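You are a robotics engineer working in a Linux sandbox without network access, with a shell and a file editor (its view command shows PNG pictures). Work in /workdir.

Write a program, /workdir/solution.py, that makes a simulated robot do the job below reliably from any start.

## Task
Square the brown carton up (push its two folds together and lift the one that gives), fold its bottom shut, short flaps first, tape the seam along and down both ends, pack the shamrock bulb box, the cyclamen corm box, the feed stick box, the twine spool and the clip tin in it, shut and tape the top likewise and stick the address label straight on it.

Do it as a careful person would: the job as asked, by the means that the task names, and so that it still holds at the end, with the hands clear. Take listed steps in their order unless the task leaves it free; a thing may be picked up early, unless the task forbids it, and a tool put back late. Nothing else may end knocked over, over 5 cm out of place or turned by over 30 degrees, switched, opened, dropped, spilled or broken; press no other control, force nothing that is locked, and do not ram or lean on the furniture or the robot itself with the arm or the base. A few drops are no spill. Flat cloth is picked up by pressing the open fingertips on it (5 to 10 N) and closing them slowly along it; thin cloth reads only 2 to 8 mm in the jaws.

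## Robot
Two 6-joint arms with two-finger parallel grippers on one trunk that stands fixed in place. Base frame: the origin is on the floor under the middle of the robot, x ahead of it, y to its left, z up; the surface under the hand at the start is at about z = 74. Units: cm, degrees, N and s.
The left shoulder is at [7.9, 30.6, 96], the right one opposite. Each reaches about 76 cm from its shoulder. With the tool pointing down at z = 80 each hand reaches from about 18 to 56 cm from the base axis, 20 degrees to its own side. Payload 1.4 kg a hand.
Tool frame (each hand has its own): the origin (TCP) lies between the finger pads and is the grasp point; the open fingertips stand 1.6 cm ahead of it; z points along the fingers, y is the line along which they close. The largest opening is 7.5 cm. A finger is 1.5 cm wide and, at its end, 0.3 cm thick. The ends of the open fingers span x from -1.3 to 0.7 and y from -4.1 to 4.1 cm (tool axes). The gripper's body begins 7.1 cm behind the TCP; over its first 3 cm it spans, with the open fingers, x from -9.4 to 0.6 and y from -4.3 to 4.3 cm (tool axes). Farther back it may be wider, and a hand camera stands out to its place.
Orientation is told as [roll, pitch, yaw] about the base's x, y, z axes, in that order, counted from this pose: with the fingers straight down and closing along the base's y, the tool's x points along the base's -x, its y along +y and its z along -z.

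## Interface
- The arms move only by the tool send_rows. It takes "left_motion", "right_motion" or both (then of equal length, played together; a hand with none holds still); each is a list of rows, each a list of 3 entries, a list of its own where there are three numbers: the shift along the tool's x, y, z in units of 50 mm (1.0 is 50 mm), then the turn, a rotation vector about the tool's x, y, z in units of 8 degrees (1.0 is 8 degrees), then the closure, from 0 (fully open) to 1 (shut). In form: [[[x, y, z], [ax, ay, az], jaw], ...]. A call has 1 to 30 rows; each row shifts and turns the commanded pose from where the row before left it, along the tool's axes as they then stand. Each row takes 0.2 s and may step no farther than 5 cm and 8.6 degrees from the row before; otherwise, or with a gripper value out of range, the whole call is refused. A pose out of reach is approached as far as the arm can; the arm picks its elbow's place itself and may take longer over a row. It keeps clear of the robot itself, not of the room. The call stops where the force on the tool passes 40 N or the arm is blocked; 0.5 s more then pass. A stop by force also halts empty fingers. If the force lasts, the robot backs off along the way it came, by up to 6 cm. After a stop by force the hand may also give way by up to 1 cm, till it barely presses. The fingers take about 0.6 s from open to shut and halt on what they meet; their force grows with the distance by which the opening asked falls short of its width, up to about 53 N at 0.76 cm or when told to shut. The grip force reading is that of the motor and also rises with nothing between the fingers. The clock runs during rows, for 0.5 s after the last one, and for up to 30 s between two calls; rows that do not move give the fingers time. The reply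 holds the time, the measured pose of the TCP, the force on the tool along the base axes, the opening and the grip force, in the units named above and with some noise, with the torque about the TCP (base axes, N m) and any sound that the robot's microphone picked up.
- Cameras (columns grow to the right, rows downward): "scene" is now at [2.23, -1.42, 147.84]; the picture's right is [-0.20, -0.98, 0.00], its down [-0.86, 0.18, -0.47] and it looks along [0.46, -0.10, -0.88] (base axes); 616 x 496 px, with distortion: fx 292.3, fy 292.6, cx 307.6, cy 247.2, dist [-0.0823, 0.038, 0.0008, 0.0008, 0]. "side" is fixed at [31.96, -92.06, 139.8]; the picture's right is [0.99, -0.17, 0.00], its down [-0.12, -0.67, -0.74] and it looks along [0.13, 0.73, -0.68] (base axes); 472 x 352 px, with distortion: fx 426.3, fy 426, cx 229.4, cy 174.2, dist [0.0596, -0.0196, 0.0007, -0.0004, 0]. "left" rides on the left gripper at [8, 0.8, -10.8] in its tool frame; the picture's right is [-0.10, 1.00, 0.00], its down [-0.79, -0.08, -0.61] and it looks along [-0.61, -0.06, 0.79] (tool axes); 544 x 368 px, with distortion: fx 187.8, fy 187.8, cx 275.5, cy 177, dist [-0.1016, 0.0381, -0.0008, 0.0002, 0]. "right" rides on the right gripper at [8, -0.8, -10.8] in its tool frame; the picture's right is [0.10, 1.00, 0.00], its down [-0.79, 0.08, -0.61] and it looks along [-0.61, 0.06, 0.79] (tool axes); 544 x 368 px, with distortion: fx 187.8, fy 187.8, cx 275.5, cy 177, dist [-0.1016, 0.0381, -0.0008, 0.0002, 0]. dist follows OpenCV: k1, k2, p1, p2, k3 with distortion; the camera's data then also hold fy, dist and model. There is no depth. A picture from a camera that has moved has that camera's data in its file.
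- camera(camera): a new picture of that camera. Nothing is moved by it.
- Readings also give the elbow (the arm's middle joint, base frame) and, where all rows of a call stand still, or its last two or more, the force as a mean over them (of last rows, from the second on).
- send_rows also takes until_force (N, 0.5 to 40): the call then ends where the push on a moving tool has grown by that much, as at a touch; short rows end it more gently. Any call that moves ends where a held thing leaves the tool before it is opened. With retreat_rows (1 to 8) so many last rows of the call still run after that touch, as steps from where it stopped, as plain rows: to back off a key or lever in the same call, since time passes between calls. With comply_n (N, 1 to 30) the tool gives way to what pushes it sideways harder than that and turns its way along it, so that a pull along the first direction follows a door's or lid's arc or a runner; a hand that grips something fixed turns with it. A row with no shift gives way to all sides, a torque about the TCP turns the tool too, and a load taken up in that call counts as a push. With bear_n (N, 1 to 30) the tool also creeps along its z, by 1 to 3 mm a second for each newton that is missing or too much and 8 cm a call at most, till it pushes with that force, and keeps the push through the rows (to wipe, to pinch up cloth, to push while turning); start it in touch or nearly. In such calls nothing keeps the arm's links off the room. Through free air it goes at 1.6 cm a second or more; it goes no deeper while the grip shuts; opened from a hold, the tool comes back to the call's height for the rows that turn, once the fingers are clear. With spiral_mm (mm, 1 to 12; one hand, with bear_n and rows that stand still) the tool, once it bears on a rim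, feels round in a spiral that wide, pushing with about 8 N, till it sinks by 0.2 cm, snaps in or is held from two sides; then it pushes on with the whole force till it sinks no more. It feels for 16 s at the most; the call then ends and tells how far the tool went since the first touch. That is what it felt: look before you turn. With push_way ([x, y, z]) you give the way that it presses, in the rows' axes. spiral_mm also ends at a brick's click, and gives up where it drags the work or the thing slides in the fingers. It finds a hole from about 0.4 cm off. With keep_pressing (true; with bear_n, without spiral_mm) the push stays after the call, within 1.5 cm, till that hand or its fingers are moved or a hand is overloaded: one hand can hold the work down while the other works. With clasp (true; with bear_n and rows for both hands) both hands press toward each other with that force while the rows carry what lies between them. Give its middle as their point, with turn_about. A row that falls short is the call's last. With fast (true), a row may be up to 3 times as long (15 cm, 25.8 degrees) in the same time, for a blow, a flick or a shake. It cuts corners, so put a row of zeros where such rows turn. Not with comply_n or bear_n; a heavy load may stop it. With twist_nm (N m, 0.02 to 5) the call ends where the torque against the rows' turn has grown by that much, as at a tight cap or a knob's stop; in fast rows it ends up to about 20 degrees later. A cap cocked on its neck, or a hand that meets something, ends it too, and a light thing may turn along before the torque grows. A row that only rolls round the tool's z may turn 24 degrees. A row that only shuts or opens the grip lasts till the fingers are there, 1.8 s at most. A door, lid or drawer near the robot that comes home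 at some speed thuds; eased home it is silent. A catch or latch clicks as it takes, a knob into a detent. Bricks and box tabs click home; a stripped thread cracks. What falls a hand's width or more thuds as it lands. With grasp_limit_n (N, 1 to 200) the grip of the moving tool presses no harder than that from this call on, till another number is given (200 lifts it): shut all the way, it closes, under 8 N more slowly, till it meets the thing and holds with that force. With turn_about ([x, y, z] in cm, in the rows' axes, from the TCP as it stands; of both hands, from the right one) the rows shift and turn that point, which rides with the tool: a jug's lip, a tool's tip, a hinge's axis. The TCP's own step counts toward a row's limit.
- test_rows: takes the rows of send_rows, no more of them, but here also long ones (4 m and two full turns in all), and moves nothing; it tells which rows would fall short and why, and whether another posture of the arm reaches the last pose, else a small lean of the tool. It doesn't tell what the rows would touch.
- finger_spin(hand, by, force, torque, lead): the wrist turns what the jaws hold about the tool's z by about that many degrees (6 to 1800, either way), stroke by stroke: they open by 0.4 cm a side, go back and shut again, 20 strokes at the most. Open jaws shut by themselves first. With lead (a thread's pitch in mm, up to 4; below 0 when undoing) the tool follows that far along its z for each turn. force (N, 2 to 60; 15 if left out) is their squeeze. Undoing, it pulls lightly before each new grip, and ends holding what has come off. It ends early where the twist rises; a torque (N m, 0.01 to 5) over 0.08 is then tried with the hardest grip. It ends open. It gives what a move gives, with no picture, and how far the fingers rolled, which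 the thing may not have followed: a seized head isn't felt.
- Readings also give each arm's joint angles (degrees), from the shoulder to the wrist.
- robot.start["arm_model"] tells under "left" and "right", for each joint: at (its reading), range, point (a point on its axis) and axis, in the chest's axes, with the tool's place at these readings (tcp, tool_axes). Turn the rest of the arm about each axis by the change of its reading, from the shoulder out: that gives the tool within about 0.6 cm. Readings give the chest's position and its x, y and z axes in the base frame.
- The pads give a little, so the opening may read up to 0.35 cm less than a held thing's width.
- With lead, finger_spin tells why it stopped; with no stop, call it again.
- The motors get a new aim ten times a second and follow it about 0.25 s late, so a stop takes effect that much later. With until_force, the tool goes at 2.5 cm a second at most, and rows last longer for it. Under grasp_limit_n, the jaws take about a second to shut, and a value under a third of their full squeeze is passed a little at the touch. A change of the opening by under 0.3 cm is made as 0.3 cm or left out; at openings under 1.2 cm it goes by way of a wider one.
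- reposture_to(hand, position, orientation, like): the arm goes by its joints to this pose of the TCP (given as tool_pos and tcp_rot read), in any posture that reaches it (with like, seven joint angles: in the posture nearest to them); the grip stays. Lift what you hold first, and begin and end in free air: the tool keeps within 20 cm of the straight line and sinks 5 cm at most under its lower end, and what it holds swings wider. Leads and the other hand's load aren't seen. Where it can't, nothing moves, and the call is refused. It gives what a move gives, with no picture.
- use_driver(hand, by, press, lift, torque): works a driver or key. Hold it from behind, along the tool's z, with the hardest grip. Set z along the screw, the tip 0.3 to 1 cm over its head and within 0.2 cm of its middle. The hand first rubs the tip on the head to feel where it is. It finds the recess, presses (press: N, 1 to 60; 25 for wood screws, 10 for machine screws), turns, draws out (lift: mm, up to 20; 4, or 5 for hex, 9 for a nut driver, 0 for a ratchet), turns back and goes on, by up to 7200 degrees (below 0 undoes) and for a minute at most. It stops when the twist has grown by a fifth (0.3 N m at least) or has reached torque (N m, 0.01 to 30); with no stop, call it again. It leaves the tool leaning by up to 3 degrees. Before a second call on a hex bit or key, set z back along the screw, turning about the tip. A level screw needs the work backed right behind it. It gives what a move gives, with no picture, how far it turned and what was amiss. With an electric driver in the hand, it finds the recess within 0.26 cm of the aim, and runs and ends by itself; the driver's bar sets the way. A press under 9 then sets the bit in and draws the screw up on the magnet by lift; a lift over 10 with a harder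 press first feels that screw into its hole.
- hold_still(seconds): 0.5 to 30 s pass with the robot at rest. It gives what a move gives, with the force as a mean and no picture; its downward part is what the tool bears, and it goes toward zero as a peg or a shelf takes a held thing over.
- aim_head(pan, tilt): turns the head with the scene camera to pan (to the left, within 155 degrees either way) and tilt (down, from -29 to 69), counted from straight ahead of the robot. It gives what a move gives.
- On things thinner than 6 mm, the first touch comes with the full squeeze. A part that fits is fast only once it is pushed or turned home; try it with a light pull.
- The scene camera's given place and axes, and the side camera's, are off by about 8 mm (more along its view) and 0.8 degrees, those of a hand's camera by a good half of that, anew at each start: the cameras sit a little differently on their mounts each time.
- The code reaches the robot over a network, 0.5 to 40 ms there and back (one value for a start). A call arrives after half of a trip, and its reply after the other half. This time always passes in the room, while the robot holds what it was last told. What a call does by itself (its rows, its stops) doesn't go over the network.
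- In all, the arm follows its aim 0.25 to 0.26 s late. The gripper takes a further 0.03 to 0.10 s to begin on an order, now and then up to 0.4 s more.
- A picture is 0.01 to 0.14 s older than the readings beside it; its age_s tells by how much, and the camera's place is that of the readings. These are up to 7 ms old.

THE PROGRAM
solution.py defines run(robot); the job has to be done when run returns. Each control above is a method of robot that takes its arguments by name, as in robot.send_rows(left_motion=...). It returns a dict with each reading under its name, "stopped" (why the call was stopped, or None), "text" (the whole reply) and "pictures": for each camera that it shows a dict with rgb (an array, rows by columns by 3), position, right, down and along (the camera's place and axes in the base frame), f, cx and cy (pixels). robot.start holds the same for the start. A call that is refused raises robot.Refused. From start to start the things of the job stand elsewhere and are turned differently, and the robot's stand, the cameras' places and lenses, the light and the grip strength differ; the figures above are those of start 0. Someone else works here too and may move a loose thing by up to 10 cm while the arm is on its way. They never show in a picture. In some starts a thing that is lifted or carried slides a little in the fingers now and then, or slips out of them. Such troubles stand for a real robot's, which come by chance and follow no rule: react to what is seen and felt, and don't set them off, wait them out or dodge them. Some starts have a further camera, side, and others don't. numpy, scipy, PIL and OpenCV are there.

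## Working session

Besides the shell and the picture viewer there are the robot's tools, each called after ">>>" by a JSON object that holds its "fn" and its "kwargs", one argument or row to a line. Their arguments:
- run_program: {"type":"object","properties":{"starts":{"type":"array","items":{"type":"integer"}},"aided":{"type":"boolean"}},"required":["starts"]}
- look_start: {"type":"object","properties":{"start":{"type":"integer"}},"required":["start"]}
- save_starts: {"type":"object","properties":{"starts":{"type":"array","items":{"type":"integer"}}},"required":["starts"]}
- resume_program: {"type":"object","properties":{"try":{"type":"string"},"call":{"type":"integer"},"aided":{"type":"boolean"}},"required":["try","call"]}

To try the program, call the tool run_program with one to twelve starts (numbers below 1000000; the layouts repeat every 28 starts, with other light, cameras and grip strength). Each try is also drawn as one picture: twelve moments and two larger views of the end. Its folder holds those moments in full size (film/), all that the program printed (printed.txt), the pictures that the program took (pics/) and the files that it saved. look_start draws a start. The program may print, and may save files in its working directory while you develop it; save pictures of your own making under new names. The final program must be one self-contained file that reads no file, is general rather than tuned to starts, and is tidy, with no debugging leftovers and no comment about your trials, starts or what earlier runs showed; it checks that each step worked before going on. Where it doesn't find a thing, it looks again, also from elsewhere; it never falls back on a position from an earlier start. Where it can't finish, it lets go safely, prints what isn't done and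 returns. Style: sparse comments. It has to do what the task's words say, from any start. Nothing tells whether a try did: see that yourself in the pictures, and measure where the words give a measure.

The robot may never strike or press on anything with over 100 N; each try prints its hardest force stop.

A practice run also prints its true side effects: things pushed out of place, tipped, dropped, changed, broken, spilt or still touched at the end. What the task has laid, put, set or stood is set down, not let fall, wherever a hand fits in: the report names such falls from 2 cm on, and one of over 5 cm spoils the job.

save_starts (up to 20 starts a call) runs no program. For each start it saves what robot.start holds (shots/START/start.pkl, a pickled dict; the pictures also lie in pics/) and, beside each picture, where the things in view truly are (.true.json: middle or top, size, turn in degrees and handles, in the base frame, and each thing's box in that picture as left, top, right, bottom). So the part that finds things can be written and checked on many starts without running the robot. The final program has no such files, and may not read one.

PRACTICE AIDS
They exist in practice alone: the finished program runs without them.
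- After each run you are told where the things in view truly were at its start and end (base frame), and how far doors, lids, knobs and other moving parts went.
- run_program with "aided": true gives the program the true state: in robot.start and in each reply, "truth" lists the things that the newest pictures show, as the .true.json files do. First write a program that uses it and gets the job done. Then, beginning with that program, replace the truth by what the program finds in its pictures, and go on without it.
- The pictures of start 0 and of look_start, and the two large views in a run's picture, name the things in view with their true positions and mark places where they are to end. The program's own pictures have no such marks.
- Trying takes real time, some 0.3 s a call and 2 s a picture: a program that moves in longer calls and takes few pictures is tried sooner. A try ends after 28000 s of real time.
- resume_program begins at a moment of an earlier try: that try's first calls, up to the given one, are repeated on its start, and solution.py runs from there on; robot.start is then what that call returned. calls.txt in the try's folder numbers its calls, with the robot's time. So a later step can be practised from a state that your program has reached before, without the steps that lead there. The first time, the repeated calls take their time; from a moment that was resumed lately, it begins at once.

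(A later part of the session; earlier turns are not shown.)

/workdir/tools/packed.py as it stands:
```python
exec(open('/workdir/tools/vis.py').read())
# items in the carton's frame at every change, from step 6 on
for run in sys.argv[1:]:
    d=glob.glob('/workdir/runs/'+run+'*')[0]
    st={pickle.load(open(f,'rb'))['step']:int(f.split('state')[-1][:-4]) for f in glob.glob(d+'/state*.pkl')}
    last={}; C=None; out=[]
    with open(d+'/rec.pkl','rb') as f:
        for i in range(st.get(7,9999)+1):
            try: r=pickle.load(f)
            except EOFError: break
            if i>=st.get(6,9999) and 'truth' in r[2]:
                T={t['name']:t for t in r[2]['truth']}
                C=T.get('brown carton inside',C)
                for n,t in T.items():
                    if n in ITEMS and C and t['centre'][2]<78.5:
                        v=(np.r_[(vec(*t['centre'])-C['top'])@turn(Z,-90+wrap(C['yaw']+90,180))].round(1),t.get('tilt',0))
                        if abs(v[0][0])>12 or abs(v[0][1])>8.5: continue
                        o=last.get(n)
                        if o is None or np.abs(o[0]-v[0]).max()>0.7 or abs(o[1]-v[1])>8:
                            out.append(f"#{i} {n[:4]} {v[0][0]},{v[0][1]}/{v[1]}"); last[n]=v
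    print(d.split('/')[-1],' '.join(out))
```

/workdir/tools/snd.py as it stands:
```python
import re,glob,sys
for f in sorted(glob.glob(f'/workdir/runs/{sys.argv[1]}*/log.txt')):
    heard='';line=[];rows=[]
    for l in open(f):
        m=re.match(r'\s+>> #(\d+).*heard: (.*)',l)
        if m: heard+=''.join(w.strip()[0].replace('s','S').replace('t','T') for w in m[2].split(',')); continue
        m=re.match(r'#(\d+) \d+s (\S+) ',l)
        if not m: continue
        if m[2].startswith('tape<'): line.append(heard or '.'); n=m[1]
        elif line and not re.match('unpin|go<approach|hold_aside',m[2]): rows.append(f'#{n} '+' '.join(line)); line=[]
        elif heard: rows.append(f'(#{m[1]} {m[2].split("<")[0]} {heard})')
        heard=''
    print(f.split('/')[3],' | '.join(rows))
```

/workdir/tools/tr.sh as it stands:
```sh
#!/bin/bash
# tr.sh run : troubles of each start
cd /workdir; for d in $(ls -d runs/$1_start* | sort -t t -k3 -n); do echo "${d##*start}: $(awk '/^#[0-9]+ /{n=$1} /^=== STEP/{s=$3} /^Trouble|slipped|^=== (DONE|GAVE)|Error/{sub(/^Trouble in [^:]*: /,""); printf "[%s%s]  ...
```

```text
truly, at the start (base frame, cm): shamrock bulb box middle [36.1, 16.7, 76.0], turned 100.0 degrees; brown carton inside top [45.0, -6.5, 82.8], turned -90.0 degrees; cyclamen corm box middle [42.3, 31.1, 76.0], turned -64.0 degrees; feed stick box middle [33.5, 32.5, 75.2], turned -105.0 degrees; twine spool middle [54.3, 35.0, 75.9], turned -68.0 degrees; clip tin middle [48.1, 18.3, 75.5], turned -79.0 degrees; address label middle [59.0, 14.0, 81.5], turned -90.0 degrees; brown carton left bottom flap middle [40.5, -3.0, 74.9], turned to 0.0 degrees (shut 90.0, open 0.0); brown carton front bottom flap middle [40.1, -6.5, 74.2], turned to 0.0 degrees (shut 90.0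, open 0.0); brown carton back bottom flap middle [40.1, -23.5, 75.2], turned to 0.0 degrees (shut 90.0, open 0.0); brown carton left wall middle [49.5, -3.0, 74.9], turned to 2.0 degrees (shut 90.0, open 0.0); brown carton back wall middle [49.5, -23.5, 75.2], turned to 178.0 degrees (shut 90.0, open 0.0); brown carton left top flap middle [58.5, -3.0, 74.9], turned to 0.0 degrees (shut 90.0, open 0.0); brown carton front top flap middle [58.9, -6.5, 74.2], turned to 0.0 degrees (shut 90.0, open 0.0); spider plantlet middle [49.8, 73.3, 79.8], turned 90.0 degrees; brown carton back top flap middle [58.9, -23.5, 75.2], turned to 0.0 degrees (shut 90.0, open 0.0)
truly, at the end (base frame, cm): brown carton middle [49.0, -13.1, 79.2], turned -48.0 degrees; shamrock bulb box middle [45.1, -25.1, 76.7], turned 134.0 degrees; brown carton inside top [42.5, -18.9, 74.8], turned -48.0 degrees; cyclamen corm box middle [49.1, -20.5, 76.7], turned -48.0 degrees; twine spool middle [40.8, -19.7, 76.2], turned -18.0 degrees; clip tin middle [36.9, -16.1, 76.2], turned -47.0 degrees; address label middle [38.7, -20.8, 84.5], turned -137.0 degrees; brown carton back wall middle [36.1, -24.8, 79.2], turned to 90.2 degrees (shut 90.0, open 0.0); brown carton back top flap middle [39.3, -21.9, 84.3], turned to 90.1 degrees (shut 90.0, open 0.0); red tape gun middle [50.4, -49.5, 76.9], turned 9.0 degrees; brown carton right top flap middle [47.8, -24.8, 83.9], turned to 89.8 degrees (shut 90.0, open 0.0); spider plantlet middle [49.8, 73.3, 79.8], turned 90.0 degrees; brown carton back bottom flap middle [39.3, -21.9, 74.2], turned to 90.0 degrees (shut 90.0, open 0.0); brown carton left top flap middle [37.3, -13.1, 83.9], turned to 89.8 degrees (shut 90.0, open 0.0)
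truly, parts that move: brown carton left bottom flap turns from 90 (shut) to 0 (open) degrees: 0 at the start, 0 to 131.6 on the way, 89.7 at the end; brown carton front bottom flap turns from 90 (shut) to 0 (open) degrees: 0 at the start, -0.8 to 90.3 on the way, 90 at the end; brown carton back bottom flap turns from 90 (shut) to 0 (open) degrees: 0 at the start, 0 to 90.3 on the way, 90 at the end; brown carton left wall turns from 90 (shut) to 0 (open) degrees: 2 at the start, 2 to 135 on the way, 89.8 at the end; brown carton back wall turns from 90 (shut) to 0 (open) degrees: 178 at the start, 45 to 178 on the way, 90.2 at the end; brown carton left top flap turns from 90 (shut) to 0 (open) degrees: 0 at the start, 0 to 124.5 on the way, 89.8 at the end; brown carton front top flap turns from 90 (shut) to 0 (open) degrees: 0 at the start, 0 to 90.3 on the way, 89.1 at the end; brown carton back top flap turns from 90 (shut) to 0 (open) degrees: 0 at the start, -1.1 to 90.3 on the way, 90.1 at the end

start 55: the program ran to its end; ended at 1384 s after 548 calls; force stops 0; side effects: none; picture: runs/116_start55/film.png
truly, at the start (base frame, cm): shamrock bulb box middle [48.0, 11.1, 76.0], turned 163.0 degrees; brown carton inside top [45.1, -14.2, 82.8], turned -89.0 degrees; cyclamen corm box middle [64.0, 28.0, 76.0], turned -97.0 degrees; feed stick box middle [47.8, 24.0, 75.2], turned -131.0 degrees; twine spool middle [61.0, 16.8, 75.9], turned 116.0 degrees; clip tin middle [69.3, 18.8, 75.5], turned -114.0 degrees; address label middle [59.9, 4.5, 81.5], turned -92.0 degrees; brown carton front bottom flap middle [40.2, -14.3, 74.2], turned to 0.0 degrees (shut 90.0, open 0.0); brown carton left bottom flap middle [40.5, -10.8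, 74.9], turned to 0.0 degrees (shut 90.0, open 0.0); brown carton back bottom flap middle [40.6, -31.3, 75.2], turned to 0.0 degrees (shut 90.0, open 0.0); brown carton left wall middle [49.5, -10.6, 74.9], turned to 2.0 degrees (shut 90.0, open 0.0); brown carton right bottom flap middle [41.1, -34.8, 74.5], turned to -0.0 degrees (shut 90.0, open 0.0); brown carton back wall middle [50.0, -31.1, 75.2], turned to 178.0 degrees (shut 90.0, open 0.0); brown carton right wall middle [50.1, -34.6, 74.5], turned to 2.0 degrees (shut 90.0, open 0.0); brown carton left top flap middle [58.5, -10.3, 74.9], turned to 0.0 degrees (shut 90.0, open 0.0); brown carton front top flap middle [59.0, -13.8, 74.2], turned to 0.0 degrees (shut 90.0, open 0.0)
truly, at the end (base frame, cm): shamrock bulb box middle [51.0, -19.7, 76.7], turned 137.0 degrees; brown carton inside top [44.2, -18.5, 74.8], turned -42.0 degrees; cyclamen corm box middle [47.1, -24.2, 77.9], turned 136.0 degrees; feed stick box middle [42.5, -11.0, 75.9], turned -42.0 degrees; twine spool middle [38.3, -15.7, 76.6], turned -137.0 degrees; clip tin middle [42.7, -19.2, 75.8], turned -80.0 degrees; address label middle [40.7, -20.7, 84.5], turned -130.0 degrees; brown carton back wall middle [38.3, -24.9, 79.2], turned to 90.1 degrees (shut 90.0, open 0.0); brown carton back top flap middle [41.2, -21.7, 84.3], turned to 90.1 degrees (shut 90.0, open 0.0); spider plantlet middle [54.9, 63.3, 79.8], turned 90.0 degrees; red tape gun middle [54.4, -55.4, 76.9], turned -11.0 degrees; brown carton right top flap middle [50.0, -23.8, 83.9], turned to 89.8 degrees (shut 90.0, open 0.0)
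truly, parts that move: brown carton front bottom flap turns from 90 (shut) to 0 (open) degrees: 0 at the start, -0.5 to 90.3 on the way, 90 at the end; brown carton left bottom flap turns from 90 (shut) to 0 (open) degrees: 0 at the start, 0 to 134.5 on the way, 89.7 at the end; brown carton back bottom flap turns from 90 (shut) to 0 (open) degrees: 0 at the start, 0 to 90.3 on the way, 90 at the end; brown carton left wall turns from 90 (shut) to 0 (open) degrees: 2 at the start, 2 to 107 on the way, 89.9 at the end; brown carton right bottom flap turns from 90 (shut) to 0 (open) degrees: -0 at the start, -0 to 130.5 on the way, 89.7 at the end; brown carton back wall turns from 90 (shut) to 0 (open) degrees: 178 at the start, 45 to 178 on the way, 90.1 at the end; brown carton right wall turns from 90 (shut) to 0 (open) degrees: 2 at the start, 2 to 135 on the way, 89.9 at the end; brown carton left top flap turns from 90 (shut) to 0 (open) degrees: 0 at the start, 0 to 125.1 on the way, 89.8 at the end

start 35: the program ran to its end; ended at 1380 s after 553 calls; force stops 0; side effects: none; picture: runs/116_start35/film.png
truly, at the start (base frame, cm): brown carton middle [54.5, -16.5, 74.2], turned -90.0 degrees; shamrock bulb box middle [40.9, 22.1, 76.0], turned 21.0 degrees; brown carton inside top [50.0, -16.5, 82.8], turned -90.0 degrees; cyclamen corm box middle [51.5, 3.5, 76.0], turned -94.0 degrees; feed stick box middle [41.7, 5.8, 75.2], turned -128.0 degrees; twine spool middle [51.0, 23.6, 75.9], turned 97.0 degrees; clip tin middle [63.5, 24.3, 75.5], turned 62.0 degrees; address label middle [64.0, 4.0, 81.5], turned -90.0 degrees; brown carton left bottom flap middle [45.5, -13.0, 74.9], turned to 0.0 degrees (shut 90.0, open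 0.0); brown carton front bottom flap middle [45.1, -16.5, 74.2], turned to 0.0 degrees (shut 90.0, open 0.0); brown carton left wall middle [54.5, -13.0, 74.9], turned to 2.0 degrees (shut 90.0, open 0.0); brown carton back bottom flap middle [45.1, -33.5, 75.2], turned to 0.0 degrees (shut 90.0, open 0.0); spider plantlet middle [54.8, 63.3, 79.8], turned 90.0 degrees; brown carton back wall middle [54.5, -33.5, 75.2], turned to 178.0 degrees (shut 90.0, open 0.0); brown carton left top flap middle [63.5, -13.0, 74.9], turned to 0.0 degrees (shut 90.0, open 0.0); brown carton front top flap middle [63.9, -16.5, 74.2], turned to 0.0 degrees (shut 90.0, open 0.0)
truly, at the end (base frame, cm): brown carton middle [49.9, -12.3, 79.2], turned -41.0 degrees; shamrock bulb box middle [51.0, -19.7, 76.7], turned -41.0 degrees; brown carton inside top [44.2, -18.8, 74.8], turned -41.0 degrees; cyclamen corm box middle [47.2, -24.7, 76.7], turned 142.0 degrees; feed stick box middle [41.6, -10.8, 75.9], turned 140.0 degrees; twine spool middle [38.5, -16.0, 76.6], turned -142.0 degrees; clip tin middle [43.0, -19.5, 75.8], turned 80.0 degrees; address label middle [41.4, -21.0, 84.5], turned -129.0 degrees; brown carton back wall middle [38.5, -25.4, 79.2], turned to 90.1 degrees (shut 90.0, open 0.0); brown carton back top flap middle [41.4, -22.1, 84.3], turned to 90.2 degrees (shut 90.0, open 0.0); spider plantlet middle [54.8, 63.3, 79.8], turned 90.0 degrees; brown carton right top flap middle [50.2, -24.0, 83.9], turned to 90.0 degrees (shut 90.0, open 0.0); red tape gun middle [55.4, -59.4, 76.9], turned 9.0 degrees; brown carton back bottom flap middle [41.4, -22.1, 74.2], turned to 90.0 degrees (shut 90.0, open 0.0); brown carton left top flap middle [38.3, -13.6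, 83.9], turned to 90.0 degrees (shut 90.0, open 0.0)
truly, parts that move: brown carton left bottom flap turns from 90 (shut) to 0 (open) degrees: 0 at the start, 0 to 133.1 on the way, 89.7 at the end; brown carton front bottom flap turns from 90 (shut) to 0 (open) degrees: 0 at the start, -0.6 to 90.3 on the way, 90 at the end; brown carton left wall turns from 90 (shut) to 0 (open) degrees: 2 at the start, 2 to 135 on the way, 89.9 at the end; brown carton back bottom flap turns from 90 (shut) to 0 (open) degrees: 0 at the start, 0 to 90.3 on the way, 90 at the end; brown carton back wall turns from 90 (shut) to 0 (open) degrees: 178 at the start, 45 to 178 on the way, 90.1 at the end; brown carton left top flap turns from 90 (shut) to 0 (open) degrees: 0 at the start, 0 to 127.8 on the way, 90 at the end; brown carton front top flap turns from 90 (shut) to 0 (open) degrees: 0 at the start, 0 to 90.3 on the way, 90.2 at the end; brown carton back top flap turns from 90 (shut) to 0 (open) degrees: 0 at the start, -1.4 to 90.3 on the way, 90.2 at the end

start 49: the program ran to its end; ended at 1398 s after 543 calls; force stops 0; side effects: none; picture: runs/116_start49/film.png
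truly, at the start (base frame, cm): brown carton middle [54.3, -16.8, 74.2], turned -111.0 degrees; shamrock bulb box middle [49.9, 7.9, 76.0], turned -165.0 degrees; brown carton inside top [50.2, -15.3, 82.8], turned -111.0 degrees; cyclamen corm box middle [50.5, 27.1, 76.0], turned 91.0 degrees; feed stick box middle [36.7, 5.6, 75.2], turned -57.0 degrees; twine spool middle [45.7, 17.3, 75.9], turned 85.0 degrees; clip tin middle [64.6, 23.7, 75.5], turned -169.0 degrees; address label middle [61.2, 5.9, 81.5], turned -97.0 degrees; spider plantlet middle [49.9, 63.3, 79.8], turned 90.0 degrees; brown carton front bottom flap middle [45.5, -13.5, 74.2], turned to 0.0 degrees (shut 90.0, open 0.0); brown carton left bottom flap middle [47.2, -10.4, 74.9], turned to 0.0 degrees (shut 90.0, open 0.0); brown carton back bottom flap middle [39.5, -29.4, 75.2], turned to 0.0 degrees (shut 90.0, open 0.0); brown carton right bottom flap middle [38.7, -32.8, 74.5], turned to -0.0 degrees (shut 90.0, open 0.0); spider plantlet middle [56.9, 63.3, 79.8], turned 90.0 degrees; brown carton left wall middle [55.6, -13.6, 74.9], turned to 2.0 degrees (shut 90.0, open 0.0); brown carton back wall middle [48.3, -32.7, 75.2], turned to 178.0 degrees (shut 90.0, open 0.0)
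truly, at the end (base frame, cm): brown carton middle [48.1, -12.8, 79.2], turned -43.0 degrees; shamrock bulb box middle [48.8, -20.3, 76.7], turned -40.0 degrees; brown carton inside top [42.2, -19.2, 74.8], turned -43.0 degrees; cyclamen corm box middle [44.9, -25.5, 76.7], turned 141.0 degrees; feed stick box middle [40.6, -11.3, 75.9], turned 137.0 degrees; twine spool middle [36.1, -17.1, 76.6], turned -178.0 degrees; clip tin middle [40.5, -20.2, 75.8], turned -151.0 degrees; address label middle [38.9, -21.4, 84.5], turned -131.0 degrees; spider plantlet middle [49.9, 63.3, 79.8], turned 90.0 degrees; brown carton back wall middle [36.3, -25.6, 79.2], turned to 90.2 degrees (shut 90.0, open 0.0); brown carton back top flap middle [39.2, -22.4, 84.3], turned to 90.2 degrees (shut 90.0, open 0.0); brown carton right top flap middle [47.9, -24.6, 83.9], turned to 90.0 degrees (shut 90.0, open 0.0); spider plantlet middle [56.9, 63.3, 79.8], turned 90.0 degrees; brown carton back bottom flap middle [39.2, -22.4, 74.2], turned to 90.0 degrees (shut 90.0, open 0.0); brown carton left top flap middle [36.4, -13.9, 83.9], turned to 90.0 degrees (shut 90.0, open 0.0); blue vial middle [51.5, 74.0, 78.1], turned 90.0 degrees
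truly, parts that move: brown carton front bottom flap turns from 90 (shut) to 0 (open) degrees: 0 at the start, -0.3 to 90.3 on the way, 90 at the end; brown carton left bottom flap turns from 90 (shut) to 0 (open) degrees: 0 at the start, 0 to 127.4 on the way, 89.7 at the end; brown carton back bottom flap turns from 90 (shut) to 0 (open) degrees: 0 at the start, 0 to 90.3 on the way, 90 at the end; brown carton right bottom flap turns from 90 (shut) to 0 (open) degrees: -0 at the start, -0 to 127.6 on the way, 89.7 at the end; brown carton left wall turns from 90 (shut) to 0 (open) degrees: 2 at the start, 2 to 135 on the way, 89.8 at the end; brown carton back wall turns from 90 (shut) to 0 (open) degrees: 178 at the start, 45 to 178 on the way, 90.2 at the end; brown carton front top flap turns from 90 (shut) to 0 (open) degrees: 0 at the start, 0 to 90.3 on the way, 90.2 at the end; brown carton back top flap turns from 90 (shut) to 0 (open) degrees: 0 at the start, -3.1 to 90.3 on the way, 90.2 at the end

start 28: the program ran to its end; ended at 1286 s after 522 calls; force stops 0; side effects: none; picture: runs/116_start28/film.png
truly, at the start (base frame, cm): brown carton middle [42.2, -27.3, 74.2], turned -89.0 degrees; shamrock bulb box middle [46.5, 17.8, 76.0], turned -52.0 degrees; brown carton inside top [37.8, -27.4, 82.8], turned -89.0 degrees; cyclamen corm box middle [48.0, -6.2, 76.0], turned 93.0 degrees; feed stick box middle [40.2, 1.1, 75.2], turned 100.0 degrees; twine spool middle [35.6, -8.7, 75.9], turned -150.0 degrees; clip tin middle [49.7, 4.9, 75.5], turned -59.0 degrees; address label middle [63.3, -5.1, 81.5], turned -101.0 degrees; brown carton left bottom flap middle [33.2, -24.0, 74.9], turned to 0.0 degrees (shut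 90.0, open 0.0); brown carton front bottom flap middle [32.8, -27.5, 74.2], turned to 0.0 degrees (shut 90.0, open 0.0); brown carton left wall middle [42.1, -23.8, 74.9], turned to 2.0 degrees (shut 90.0, open 0.0); brown carton back bottom flap middle [33.1, -44.5, 75.2], turned to 0.0 degrees (shut 90.0, open 0.0); spider plantlet middle [49.9, 53.3, 79.8], turned 90.0 degrees; brown carton left top flap middle [51.1, -23.7, 74.9], turned to 0.0 degrees (shut 90.0, open 0.0); brown carton front top flap middle [51.6, -27.2, 74.2], turned to 0.0 degrees (shut 90.0, open 0.0); brown carton back wall middle [42.5, -44.3, 75.2], turned to 178.0 degrees (shut 90.0, open 0.0)
truly, at the end (base frame, cm): shamrock bulb box middle [45.1, -25.8, 76.7], turned 137.0 degrees; brown carton inside top [42.4, -19.8, 74.8], turned -44.0 degrees; cyclamen corm box middle [49.0, -20.8, 76.7], turned 138.0 degrees; feed stick box middle [40.8, -12.4, 75.9], turned 135.0 degrees; twine spool middle [41.0, -21.0, 76.2], turned -129.0 degrees; clip tin middle [36.4, -18.1, 76.2], turned 54.0 degrees; address label middle [38.8, -22.2, 84.5], turned -130.0 degrees; spider plantlet middle [49.9, 53.3, 79.8], turned 90.0 degrees; brown carton back wall middle [36.4, -26.1, 79.2], turned to 90.3 degrees (shut 90.0, open 0.0); brown carton back top flap middle [39.4, -23.0, 84.3], turned to 90.2 degrees (shut 90.0, open 0.0); spider plantlet middle [56.9, 53.3, 79.8], turned 90.0 degrees; blue vial middle [51.5, 64.0, 78.1], turned 90.0 degrees; brown carton right top flap middle [48.1, -25.3, 83.9], turned to 90.0 degrees (shut 90.0, open 0.0); brown carton right wall middle [51.2, -28.2, 79.2], turned to 89.7 degrees (shut 90.0, open 0.0); brown carton back bottom flap middle [39.4,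 -23.0, 74.2], turned to 90.0 degrees (shut 90.0, open 0.0); blue vial middle [57.5, 64.0, 78.1], turned 90.0 degrees
truly, parts that move: brown carton left bottom flap turns from 90 (shut) to 0 (open) degrees: 0 at the start, 0 to 130.4 on the way, 89.7 at the end; brown carton front bottom flap turns from 90 (shut) to 0 (open) degrees: 0 at the start, -0.6 to 90.2 on the way, 90 at the end; brown carton left wall turns from 90 (shut) to 0 (open) degrees: 2 at the start, 2 to 135 on the way, 89.7 at the end; brown carton back bottom flap turns from 90 (shut) to 0 (open) degrees: 0 at the start, 0 to 90.3 on the way, 90 at the end; brown carton left top flap turns from 90 (shut) to 0 (open) degrees: 0 at the start, 0 to 126.1 on the way, 90 at the end; brown carton front top flap turns from 90 (shut) to 0 (open) degrees: 0 at the start, -0.6 to 90.3 on the way, 90.2 at the end; brown carton back wall turns from 90 (shut) to 0 (open) degrees: 178 at the start, 45 to 178 on the way, 90.3 at the end; brown carton right bottom flap turns from 90 (shut) to 0 (open) degrees: -0 at the start, -0 to 131.7 on the way, 89.7 at the end

start 45: the program ran to its end; ended at 1335 s after 525 calls; force stops 0; side effects: none; picture: runs/116_start45/film.png
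truly, at the start (base frame, cm): brown carton middle [37.0, -25.3, 74.2], turned -65.0 degrees; shamrock bulb box middle [33.4, 3.9, 76.0], turned 38.0 degrees; brown carton inside top [33.0, -27.1, 82.8], turned -65.0 degrees; cyclamen corm box middle [47.6, 2.2, 76.0], turned -96.0 degrees; feed stick box middle [38.8, 18.5, 75.2], turned -75.0 degrees; twine spool middle [54.7, 11.4, 75.9], turned -32.0 degrees; clip tin middle [52.7, 21.3, 75.5], turned -60.0 degrees; address label middle [55.5, -0.6, 81.5], turned -92.0 degrees; brown carton left wall middle [35.6, -22.1, 74.9], turned to 2.0 degrees (shut 90.0, open 0.0); brown carton left bottom flap middle [27.4, -25.8, 74.9], turned to 0.0 degrees (shut 90.0, open 0.0); brown carton front bottom flap middle [28.5, -29.2, 74.2], turned to 0.0 degrees (shut 90.0, open 0.0); brown carton left top flap middle [43.7, -18.3, 74.9], turned to 0.0 degrees (shut 90.0, open 0.0); spider plantlet middle [44.9, 58.3, 79.8], turned 90.0 degrees; brown carton front top flap middle [45.6, -21.3, 74.2], turned to 0.0 degrees (shut 90.0, open 0.0); brown carton back wall middle [44.1, -40.7, 75.2], turned to 178.0 degrees (shut 90.0, open 0.0); brown carton back bottom flap middle [35.6, -44.6, 75.2], turned to 0.0 degrees (shut 90.0, open 0.0)
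truly, at the end (base frame, cm): brown carton middle [50.2, -18.8, 79.2], turned -49.0 degrees; shamrock bulb box middle [50.3, -26.3, 76.7], turned 129.0 degrees; brown carton inside top [43.7, -24.5, 74.8], turned -49.0 degrees; cyclamen corm box middle [45.7, -30.6, 76.7], turned 131.0 degrees; twine spool middle [41.8, -25.2, 76.2], turned 18.0 degrees; address label middle [39.7, -25.8, 84.5], turned -139.0 degrees; spider plantlet middle [44.9, 58.3, 79.8], turned 90.0 degrees; brown carton back wall middle [37.1, -30.2, 79.2], turned to 90.3 degrees (shut 90.0, open 0.0); brown carton back top flap middle [40.4, -27.4, 84.3], turned to 90.2 degrees (shut 90.0, open 0.0); spider plantlet middle [51.9, 58.3, 79.8], turned 90.0 degrees; brown carton right top flap middle [48.8, -30.5, 83.9], turned to 90.0 degrees (shut 90.0, open 0.0); brown carton left top flap middle [38.5, -18.6, 83.9], turned to 90.0 degrees (shut 90.0, open 0.0); brown carton back bottom flap middle [40.4, -27.4, 74.2], turned to 90.0 degrees (shut 90.0, open 0.0); cuttings block middle [55.5, 58.5, 76.1], turned -90.0 degrees; purple cutting middle [59.0, 58.8, 79.8], turned 90.0 degrees; brown carton front top flap middle [46.9, -21.6, 84.3], turned to 90.2 degrees (shut 90.0, open 0.0)
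truly, parts that move: brown carton left wall turns from 90 (shut) to 0 (open) degrees: 2 at the start, 2 to 135 on the way, 89.7 at the end; brown carton left bottom flap turns from 90 (shut) to 0 (open) degrees: 0 at the start, 0 to 129.4 on the way, 89.7 at the end; brown carton front bottom flap turns from 90 (shut) to 0 (open) degrees: 0 at the start, -0.9 to 90.3 on the way, 90 at the end; brown carton left top flap turns from 90 (shut) to 0 (open) degrees: 0 at the start, 0 to 126 on the way, 90 at the end; brown carton front top flap turns from 90 (shut) to 0 (open) degrees: 0 at the start, 0 to 90.3 on the way, 90.2 at the end; brown carton back wall turns from 90 (shut) to 0 (open) degrees: 178 at the start, 45 to 178 on the way, 90.3 at the end; brown carton back bottom flap turns from 90 (shut) to 0 (open) degrees: 0 at the start, -0.2 to 90.3 on the way, 90 at the end; brown carton back top flap turns from 90 (shut) to 0 (open) degrees: 0 at the start, -1.9 to 90.3 on the way, 90.2 at the end

start 38: the program ran to its end; ended at 1408 s after 557 calls; force stops 0; side effects: none; picture: runs/116_start38/film.png
truly, at the start (base frame, cm): brown carton middle [45.5, -23.7, 74.2], turned -115.0 degrees; shamrock bulb box middle [28.7, -3.9, 76.0], turned -74.0 degrees; brown carton inside top [41.5, -21.9, 82.8], turned -115.0 degrees; cyclamen corm box middle [45.5, -0.8, 76.0], turned -97.0 degrees; feed stick box middle [45.0, 13.6, 75.2], turned -137.0 degrees; twine spool middle [31.5, 12.3, 75.9], turned 20.0 degrees; clip tin middle [36.5, -0.5, 75.5], turned -180.0 degrees; address label middle [54.1, -1.2, 81.5], turned -84.0 degrees; brown carton left bottom flap middle [38.8, -16.8, 74.9], turned to 0.0 degrees (shut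 90.0, open 0.0); brown carton front bottom flap middle [37.0, -19.8, 74.2], turned to 0.0 degrees (shut 90.0, open 0.0); brown carton left wall middle [47.0, -20.6, 74.9], turned to 2.0 degrees (shut 90.0, open 0.0); brown carton back bottom flap middle [29.9, -35.3, 75.2], turned to 0.0 degrees (shut 90.0, open 0.0); spider plantlet middle [44.9, 58.3, 79.8], turned 90.0 degrees; brown carton right bottom flap middle [28.8, -38.6, 74.5], turned to -0.0 degrees (shut 90.0, open 0.0); brown carton back wall middle [38.5, -39.2, 75.2], turned to 178.0 degrees (shut 90.0, open 0.0); spider plantlet middle [51.9, 58.3, 79.8], turned 90.0 degrees
truly, at the end (base frame, cm): brown carton middle [49.1, -19.5, 79.2], turned -51.0 degrees; shamrock bulb box middle [44.3, -31.6, 76.7], turned 130.0 degrees; brown carton inside top [42.4, -25.0, 74.8], turned -51.0 degrees; cyclamen corm box middle [48.7, -27.2, 76.7], turned 132.0 degrees; feed stick box middle [41.1, -17.5, 75.9], turned -47.0 degrees; twine spool middle [36.5, -21.6, 76.6], turned 49.0 degrees; clip tin middle [40.2, -25.6, 75.8], turned -49.0 degrees; address label middle [38.5, -26.4, 84.5], turned -140.0 degrees; spider plantlet middle [44.9, 58.3, 79.8], turned 90.0 degrees; brown carton back wall middle [35.6, -30.4, 79.2], turned to 89.9 degrees (shut 90.0, open 0.0); brown carton back top flap middle [39.0, -27.7, 84.3], turned to 90.2 degrees (shut 90.0, open 0.0); brown carton right top flap middle [47.4, -31.0, 83.9], turned to 90.0 degrees (shut 90.0, open 0.0); spider plantlet middle [51.9, 58.3, 79.8], turned 90.0 degrees; red tape gun middle [43.2, -67.1, 76.9], turned 5.0 degrees; blue vial middle [46.5, 69.0, 78.1], turned 90.0 degrees; brown carton right wall middle [50.1, -34.4, 79.2],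 turned to 90.1 degrees (shut 90.0, open 0.0)
truly, parts that move: brown carton left bottom flap turns from 90 (shut) to 0 (open) degrees: 0 at the start, 0 to 127.2 on the way, 89.7 at the end; brown carton front bottom flap turns from 90 (shut) to 0 (open) degrees: 0 at the start, -0.1 to 90.3 on the way, 90 at the end; brown carton left wall turns from 90 (shut) to 0 (open) degrees: 2 at the start, 2 to 114.7 on the way, 90.1 at the end; brown carton back bottom flap turns from 90 (shut) to 0 (open) degrees: 0 at the start, -0.1 to 90.3 on the way, 90 at the end; brown carton right bottom flap turns from 90 (shut) to 0 (open) degrees: -0 at the start, -0 to 129.9 on the way, 89.7 at the end; brown carton back wall turns from 90 (shut) to 0 (open) degrees: 178 at the start, 45 to 178 on the way, 89.9 at the end; brown carton left top flap turns from 90 (shut) to 0 (open) degrees: 0 at the start, 0 to 127.8 on the way, 90 at the end; brown carton right wall turns from 90 (shut) to 0 (open) degrees: 2 at the start, 2 to 135 on the way, 90.1 at the end

start 40: the program ran to its end; ended at 1425 s after 566 calls; force stops 0; side effects: none; picture: runs/116_start40/film.png
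truly, at the start (base frame, cm): brown carton middle [48.8, -24.5, 74.2], turned -89.0 degrees; shamrock bulb box middle [43.8, -1.5, 76.0], turned -69.0 degrees; brown carton inside top [44.3, -24.6, 82.8], turned -89.0 degrees; cyclamen corm box middle [52.9, -3.2, 76.0], turned -85.0 degrees; feed stick box middle [44.7, 16.2, 75.2], turned -8.0 degrees; twine spool middle [55.8, 20.2, 75.9], turned 106.0 degrees; clip tin middle [43.0, 7.8, 75.5], turned -4.0 degrees; address label middle [62.0, 4.5, 81.5], turned -87.0 degrees; brown carton left bottom flap middle [39.7, -21.1, 74.9], turned to 0.0 degrees (shut 90.0, open 0.0); brown carton front bottom flap middle [39.4, -24.6, 74.2], turned to 0.0 degrees (shut 90.0, open 0.0); brown carton left wall middle [48.7, -21.0, 74.9], turned to 2.0 degrees (shut 90.0, open 0.0); spider plantlet middle [54.9, 58.3, 79.8], turned 90.0 degrees; brown carton back bottom flap middle [39.6, -41.6, 75.2], turned to 0.0 degrees (shut 90.0, open 0.0); brown carton left top flap middle [57.7, -20.9, 74.9], turned to 0.0 degrees (shut 90.0, open 0.0); brown carton front top flap middle [58.2, -24.4, 74.2], turned to 0.0 degrees (shut 90.0, open 0.0); brown carton back wall middle [49.0, -41.5, 75.2], turned to 178.0 degrees (shut 90.0, open 0.0)
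truly, at the end (base frame, cm): brown carton middle [50.1, -12.2, 79.2], turned -42.0 degrees; shamrock bulb box middle [51.5, -19.6, 76.7], turned -42.0 degrees; brown carton inside top [44.3, -18.6, 74.8], turned -42.0 degrees; cyclamen corm box middle [47.5, -24.6, 76.7], turned 140.0 degrees; feed stick box middle [42.6, -11.1, 75.9], turned 141.0 degrees; twine spool middle [38.5, -15.5, 76.6], turned -116.0 degrees; clip tin middle [42.8, -19.3, 75.8], turned 71.0 degrees; address label middle [40.5, -21.1, 84.5], turned -131.0 degrees; brown carton back wall middle [38.5, -25.1, 79.2], turned to 90.1 degrees (shut 90.0, open 0.0); spider plantlet middle [54.9, 58.3, 79.8], turned 90.0 degrees; brown carton back top flap middle [41.3, -21.9, 84.3], turned to 90.2 degrees (shut 90.0, open 0.0); brown carton right top flap middle [50.1, -23.9, 83.9], turned to 90.0 degrees (shut 90.0, open 0.0); spider plantlet middle [61.9, 58.3, 79.8], turned 90.0 degrees
truly, parts that move: brown carton left bottom flap turns from 90 (shut) to 0 (open) degrees: 0 at the start, 0 to 132.7 on the way, 89.7 at the end; brown carton front bottom flap turns from 90 (shut) to 0 (open) degrees: 0 at the start, -1.1 to 90.3 on the way, 90 at the end; brown carton left wall turns from 90 (shut) to 0 (open) degrees: 2 at the start, 2 to 135 on the way, 89.9 at the end; brown carton back bottom flap turns from 90 (shut) to 0 (open) degrees: 0 at the start, 0 to 90.3 on the way, 90 at the end; brown carton left top flap turns from 90 (shut) to 0 (open) degrees: 0 at the start, 0 to 124.9 on the way, 90 at the end; brown carton front top flap turns from 90 (shut) to 0 (open) degrees: 0 at the start, 0 to 90.3 on the way, 90.2 at the end; brown carton back wall turns from 90 (shut) to 0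 (open) degrees: 178 at the start, 45 to 178 on the way, 90.1 at the end; brown carton back top flap turns from 90 (shut) to 0 (open) degrees: 0 at the start, -1.1 to 90.3 on the way, 90.2 at the end

start 41: the program ran to its end; ended at 1413 s after 546 calls; force stops 0; side effects: none; picture: runs/116_start41/film.png
truly, at the start (base frame, cm): shamrock bulb box middle [43.9, -8.2, 76.0], turned -149.0 degrees; brown carton inside top [50.2, -27.6, 82.8], turned -100.0 degrees; cyclamen corm box middle [67.8, 10.3, 76.0], turned -105.0 degrees; feed stick box middle [56.5, 16.1, 75.2], turned -157.0 degrees; twine spool middle [38.8, 0.6, 75.9], turned 63.0 degrees; clip tin middle [47.2, 6.9, 75.5], turned 53.0 degrees; address label middle [59.0, -6.0, 81.5], turned -90.0 degrees; spider plantlet middle [49.8, 53.3, 79.8], turned 90.0 degrees; brown carton left bottom flap middle [46.4, -23.4, 74.9], turned to 0.0 degrees (shut 90.0, open 0.0); brown carton front bottom flap middle [45.4, -26.7, 74.2], turned to 0.0 degrees (shut 90.0, open 0.0); spider plantlet middle [56.8, 53.3, 79.8], turned 90.0 degrees; brown carton left wall middle [55.3, -24.9, 74.9], turned to 2.0 degrees (shut 90.0, open 0.0); blue vial middle [51.5, 64.0, 78.1], turned 90.0 degrees; brown carton back bottom flap middle [42.4, -43.5, 75.2], turned to 0.0 degrees (shut 90.0, open 0.0); cuttings block middle [60.5, 53.5, 76.1], turned -90.0 degrees; brown carton right bottom flap middle [42.2, -47.0, 74.5], turned to -0.0 degrees (shut 90.0, open 0.0)
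truly, at the end (base frame, cm): shamrock bulb box middle [47.8, -20.5, 76.7], turned 138.0 degrees; brown carton inside top [41.1, -19.1, 74.8], turned -44.0 degrees; cyclamen corm box middle [44.0, -25.7, 76.7], turned 137.0 degrees; feed stick box middle [39.1, -11.0, 75.9], turned 135.0 degrees; twine spool middle [34.5, -16.0, 76.6], turned -3.0 degrees; clip tin middle [39.0, -19.8, 75.8], turned 149.0 degrees; address label middle [37.9, -21.6, 84.5], turned -133.0 degrees; spider plantlet middle [49.8, 53.3, 79.8], turned 90.0 degrees; brown carton back wall middle [35.0, -25.3, 79.2], turned to 90.0 degrees (shut 90.0, open 0.0); brown carton back top flap middle [38.0, -22.2, 84.3], turned to 90.2 degrees (shut 90.0, open 0.0); spider plantlet middle [56.8, 53.3, 79.8], turned 90.0 degrees; blue vial middle [51.5, 64.0, 78.1], turned 90.0 degrees; brown carton right top flap middle [46.7, -24.5, 83.9], turned to 90.0 degrees (shut 90.0, open 0.0); brown carton right wall middle [49.8, -27.5, 79.2], turned to 90.0 degrees (shut 90.0, open 0.0); red tape gun middle [51.3, -69.7, 76.9], turned 9.0 degrees; brown carton back bottom flap middle [38.0, -22.2, 74.2], turned to 90.0 degrees (shut 90.0, open 0.0)
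truly, parts that move: brown carton left bottom flap turns from 90 (shut) to 0 (open) degrees: 0 at the start, 0 to 129.4 on the way, 89.7 at the end; brown carton front bottom flap turns from 90 (shut) to 0 (open) degrees: 0 at the start, -0.1 to 90.3 on the way, 90 at the end; brown carton left wall turns from 90 (shut) to 0 (open) degrees: 2 at the start, 2 to 115.8 on the way, 90 at the end; brown carton back bottom flap turns from 90 (shut) to 0 (open) degrees: 0 at the start, 0 to 90.3 on the way, 90 at the end; brown carton right bottom flap turns from 90 (shut) to 0 (open) degrees: -0 at the start, -0 to 128 on the way, 89.7 at the end; brown carton back wall turns from 90 (shut) to 0 (open) degrees: 178 at the start, 45 to 178 on the way, 90 at the end; brown carton right wall turns from 90 (shut) to 0 (open) degrees: 2 at the start, 2 to 135 on the way, 90 at the end; brown carton back top flap turns from 90 (shut) to 0 (open) degrees: 0 at the start, -1.4 to 90.3 on the way, 90.2 at the end
```

```bash
cd /workdir; tools/tr.sh 116 | cut -c1-200; python3 tools/snd.py 116 | cut -c1-200; python3 tools/packed.py $(ls runs | grep ^116) | cut -c1-220
```

```text
28: [10#522] === DONE at call 522 clock 1286 
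30: [10#573] === DONE at call 573 clock 1445 
33: [10#533] === DONE at call 533 clock 1346 
35: [9#504] the tape gun has slipped from the right hand. [10#553] === DONE at call 553 clock 1379 
38: [9#494] the tape gun has slipped from the right hand. [9#509] the tape gun has slipped from the right hand. [10#557] === DONE at call 557 clock 1408 
40: [10#566] === DONE at call 566 clock 1425 
41: [10#546] === DONE at call 546 clock 1413 
45: [10#525] === DONE at call 525 clock 1335 
48: [9#567] the tape gun did not come to its place. [9#631] the tape gun did not come to its place. [9#695] the tape gun did not come to its place. [9#759] the tape gun did not come to its place. [9#8
49: [10#543] === DONE at call 543 clock 1398 
50: [8#450] the tape gun has slipped from the right hand. [9#534] the tape gun has slipped from the right hand. [10#570] === DONE at call 570 clock 1429 
55: [10#548] === DONE at call 548 clock 1384 
116_start28 (#215 tape_up rr) | (#218 tape_along rrrr) | (#224 tape_along rrrrrr) | (#227 tape_down rr) | (#228 tape_down S) | (#457 tape_up rSr) | (#458 tape_up r) | (#459 tape_up r) | (#460 tape_alo
116_start30 (#221 tape_up rr) | (#224 tape_along rrr) | (#230 tape_along rrrrrr) | (#233 tape_down rr) | (#234 tape_down S) | (#508 tape_up rSr) | (#509 tape_up rr) | (#511 tape_along rrr) | (#517 tap
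116_start33 (#209 tape_up rr) | (#212 tape_along rrr) | (#218 tape_along rrrrrr) | (#220 tape_down r) | (#221 tape_down r) | (#222 tape_down S) | (#469 tape_up rSrr) | (#470 tape_up r) | (#472 tape_al
116_start35 (#211 tape_up rr) | (#213 tape_up r) | (#214 tape_along rrr) | (#220 tape_along rrrrrr) | (#223 tape_down rr) | (#224 tape_down S) | (#472 tape_up rSr) | (#473 tape_up r) | (#475 tape_alon
116_start38 (#237 tape_up rr) | (#240 tape_along rrr) | (#246 tape_along rrrrrr) | (#249 tape_down rr) | (#250 tape_down S) | (#463 tape_up rSrr) | (#465 tape_up r) | (#466 tape_along rrr) | (#472 tap
116_start40 (#212 tape_up rr) | (#215 tape_along rrr) | (#221 tape_along rrrrrr) | (#224 tape_down rr) | (#225 tape_down S) | (#500 tape_up rSr) | (#501 tape_up r) | (#503 tape_along rrr) | (#509 tape
116_start41 (#225 tape_up r) | (#226 tape_up r) | (#228 tape_along rrr) | (#229 unpin r) | (#234 tape_along rrrrrr) | (#237 tape_down rr) | (#238 tape_down S) | (#480 tape_up rSr) | (#481 tape_up r) |
116_start45 (#199 tape_up rr) | (#202 tape_along rrr) | (#208 tape_along rrrrrr) | (#211 tape_down rr) | (#212 tape_down S) | (#459 tape_up r) | (#460 tape_up Srr) | (#463 tape_along rrr) | (#469 tape
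116_start48 (#263 tape_up rr) | (#265 tape_up r) | (#266 tape_along rrr) | (#272 tape_along rrrrrrr) | (#275 tape_down rr) | (#276 tape_down S) | (#486 tape_up rSr) | (#487 tape_up r) | (#489 tape_alo
116_start49 (#229 tape_up rr) | (#231 tape_up r) | (#232 tape_along rrr) | (#238 tape_along rrrrrr) | (#241 tape_down rr) | (#242 tape_down S) | (#478 tape_up rSrr) | (#481 tape_along rrr) | (#487 tap
116_start50 (#213 tape_up rr) | (#214 tape_up r) | (#216 tape_along rrr) | (#222 tape_along rrrrrr) | (#225 tape_down rr) | (#226 tape_down S) | (#502 tape_up rSr) | (#503 tape_up r) | (#505 tape_alon
116_start55 (#210 tape_up rr) | (#213 tape_along rrr) | (#219 tape_along rrrrrr) | (#222 tape_down rr) | (#223 tape_down S) | (#483 tape_up rSrr) | (#484 tape_up r) | (#486 tape_along rrr) | (#492 tap
116_start28 #316 cycl 5.4,3.2/20 #317 cycl 5.5,3.7/0 #327 twin -0.5,-1.6/2 #328 twin -0.5,-1.6/0 #338 clip -5.5,-1.6/45 #361 sham 5.9,-2.4/4 #385 clip -5.4,-1.7/35 #386 feed -6.1,4.0/20 #386 clip -5.3,-2.2/0 #387 feed -6
116_start30 #338 twin -5.9,-2.1/3 #362 cycl 6.0,3.1/21 #363 cycl 6.0,3.3/0 #387 feed -6.4,4.3/21 #388 feed -6.3,5.1/0 #412 sham 5.9,-2.3/1 #437 clip -0.5,-1.4/2
116_start33 #302 feed -6.3,3.2/18 #303 feed -6.3,3.4/0 #326 cycl 5.5,3.0/20 #327 cycl 5.5,3.3/0 #350 sham 6.2,-2.4/2 #374 twin -0.4,-1.8/2 #375 twin -0.6,-1.8/0 #398 clip -5.8,-2.1/2
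116_start35 #305 feed -7.0,3.6/20 #306 feed -7.1,4.2/0 #329 sham 5.4,3.4/22 #330 sham 5.4,4.0/6 #352 twin -6.4,-1.7/1 #377 cycl 5.6,-2.3/1 #401 clip -0.7,-1.2/1 #402 clip -0.7,-1.3/0
116_start38 #320 cycl 5.5,3.0/20 #321 cycl 5.7,3.4/0 #331 feed -6.4,3.1/18 #332 feed -6.4,3.4/0 #342 twin -6.3,-2.3/1 #367 sham 6.2,-2.6/0 #391 clip -0.9,-2.0/3
116_start40 #324 feed -6.2,3.6/18 #325 feed -6.1,4.1/0 #348 sham 5.8,3.4/22 #349 sham 5.8,3.8/10 #350 sham 5.8,3.9/0 #372 cycl 6.2,-2.0/4 #397 twin -6.5,-1.5/2 #428 clip -0.8,-1.3/3
116_start41 #310 sham 5.7,3.5/20 #311 sham 5.7,3.9/0 #324 twin -6.8,-2.0/1 #349 clip -1.0,-1.8/3 #374 feed -6.9,4.2/20 #375 feed -6.9,4.7/0 #406 cycl 6.5,-2.6/2
116_start45 #293 sham 5.3,3.5/20 #294 sham 5.6,3.3/0 #306 feed -5.5,3.1/20 #307 feed -5.7,3.6/0 #331 clip -5.7,-2.2/3 #356 twin -0.6,-1.7/3 #388 cycl 5.7,-2.5/3
116_start48 #347 sham 5.7,3.3/19 #348 sham 5.6,3.7/0 #358 cycl 5.9,-2.5/2 #370 feed -6.3,3.2/20 #371 feed -6.3,3.8/0 #381 twin -6.3,-2.3/1 #413 clip -1.1,-1.8/1
116_start49 #323 sham 5.6,3.0/23 #324 sham 5.6,3.4/13 #325 sham 5.6,3.8/0 #334 twin -5.9,-2.1/3 #358 feed -6.4,4.1/20 #359 feed -6.5,4.8/0 #382 cycl 6.2,-2.6/1 #407 clip -0.7,-1.7/2
116_start50 #297 sham 5.0,3.1/20 #298 sham 5.2,3.7/0 #309 twin -6.0,-2.1/3 #333 feed -6.4,4.0/20 #334 feed -6.4,4.7/0 #357 cycl 5.8,-2.4/2 #382 clip -1.1,-1.9/4
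116_start55 #304 sham 5.6,3.4/20 #305 sham 5.8,3.4/0 #328 feed -6.2,3.8/18 #329 feed -6.1,4.1/0 #361 twin -6.3,-1.8/2 #386 clip -0.6,-1.4/1 #387 clip -0.4,-1.4/0 #411 cycl 5.9,-2.0/21
```

```bash
cd /workdir && cat src/l_label.py; sed -n '/=== STEP 10/,$p' runs/116_start48/log.txt | cut -c1-200 | head -60
```

```text
def held_label(R, way):
    """In the tool's frame, the normal, width and length of a label that leaves the jaws toward a bearing."""
    normal = R[:, 1] * np.sign(R[2, 1])
    return R.T @ aim(cross(heading(way + 90), normal), normal)


class Labeller(Packer):
    hold, stuck = None, False

    def take_label(self):
        """Pinches the label's free end and draws it off the feeder."""
        rig = self.rig
        self.seek("label", self.see_feeder, self.feeder, 12)
        way = heading(self.feeder[2])
        tip = vec(*self.feeder[:2], TABLE + 7.5) - way * (LABEL[0] / 2 - 1.8)
        choices = [aim(way * cos(dip) - Z * sin(dip), cross(Z, way) * side) @ turn(Y, yaw * side)
                   for yaw, dip in ((0, 13), (-25, 13), (-18, 25)) for side in (1, -1)]
        tips = [tip - way * 4, tip, tip - way * 10 + Z * 3]
        poses = self.room.stroke("left", tips, choices, [self.carton.panels()] * 3, opening=3.4, stiff=(3, 1.5, 20), skip=("feeder",), other=())
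        p, R = poses[1]
        self.go("left", *poses[0], 0.55, 2)
        self.must({"left": [(p, R), ()]}, step=1)
        self.must({"left": [(p + 0.6 * (p - rig.pose("left")[0]),), ()]})
        self.must({"left": [(None, None, 1)]}, grasp_limit_n=FULL_GRIP)
        hold = held_label(rig.pose("left")[1], self.feeder[2])
        self.take_up("left", "label", np.array([hold @ (n, w, s) for w in (-3.8, 3.8) for s in (2, 7, 11) for n in (-s / 3, 0)]), None)
        self.must({"left": [(p - way * 3 + Z * 0.4,), poses[2]]}, step=0.6)
        self.must({"left": [(poses[2][0] + Z * 12,)]}, step=1)
        self.room.forget("feeder label")
        self.hold = hold

    def lay_label(self, line, hold):
        """Lines the label up by eye, sets its far end on the carton and rolls it down."""
        rig, ex = self.rig, self.carton.frame()[0]
        slope, pinch = aim(ex * cos(25) - Z * sin(25), Z), TIP
        for _ in range(3):
            R = slope @ hold.T
            self.go("left", line - ex * 2 + Z * 10.5 - R @ pinch, R)
            p, R = rig.pose("left")
            along = R @ hold[:, 2]
            seen = find_label(rig.look("scene"), p + R @ pinch, bearing(along), np.degrees(np.arcsin(-along[2])), 23)
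            if seen is None:
                raise Failed("the label is not in the hand")
            pinch, hold = R.T @ (seen[0] - p), held_label(R, seen[1])
            if abs(wrap(seen[1] - bearing(ex))) < 4:
                break
        R = slope @ hold.T
        arc = [(-2, 10), (-2, 5.6)] + [(5.7 - 9.5 * cos(a), 9.5 * sin(a) + 0.2) for a in (28, 20, 12, 6, 2)]
        self.must({"left": [(line + ex * s + Z * z - R @ pinch, R) for s, z in arc]}, step=0.5)

    def press_label(self, line):
        """The right fingertips dab the label down from its far end, then wipe back over it while the left ones steady the carton."""
        rig, room = self.rig, self.room
        ex, ey, top = self.carton.frame()
        choices = [aim(-ex * sin(a) - Z * cos(a), Z * side) for a in (35, 20) for side in (1, -1)]
        poses = room.stroke("right", [line + ex * s for s in (3.5, 1, -1.8, -4.8, 5.3)], choices, [self.carton.panels()] * 5,
                            opening=3.5, stiff=(20, 0.5, 20), other=())
        dabs = pressed(poses, jaw_for(3.5), -Z * 7)
        self.approach("right", dabs[0], Z * 4 + ex * 2, 1.5)
        self.must({"right": [dabs[0][:3], dabs[0], ()]}, step=0.8)
        p, R = rig.goal["left"][:2]
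        self.unload("left")
        self.stuck = True
        self.must({"left": [(p, R, 0.9)]})
        self.must({"left": [(p - ex * 4,), (p - ex * 7 + Z * 3,)]}, step=0.5)
        R = aim(ex * cos(40) - Z * sin(40), ey * np.sign(R[:, 0] @ ey))
        p = top - ex * 10 + ey * 4.5 - R @ TIP
        self.must({"left": [(p + Z * 3, R, 1), (p,), (p, R, 1, (-Z * 12, TIP))]}, step=1)
        for before, dab in zip(dabs, dabs[1:-1]):
            self.must({"right": [(before[0] + Z * 1.5, None, None, NO_PUSH), (dab[0] + Z * 1.5, dab[1]), dab[:3], dab, ()]}, step=0.8)
        self.must({"right": [(*dabs[-1][:3], (ex * 3 - Z * 7, TIP))]}, step=0.4)
        self.must({"right": [dabs[-1][:3] + (NO_PUSH,), (dabs[-1][0] + Z * 5 + ex * 5,)], "left": [(p, R, 1, NO_PUSH), (p + Z * 4 - ex * 3,)]}, step=1)

    def label(self):
        _, ey, top = self.see_carton().frame()
        if not self.stuck:
            if "left" not in self.loads:
                self.take_label()
            self.lay_label(top - ey * 4.3, self.hold)
            self.press_label(top - ey * 4.3)
        self.rest(*HANDS)
        ex, ey, top = self.see_carton().frame()
        seen = find_label(self.rig.look("scene"), top - ey * 4.3 - ex * 3.9, bearing(ex))
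        if seen is None or abs(wrap(seen[1] - bearing(ex))) > 8:
            raise Failed("the label does not lie straight on the carton")
```

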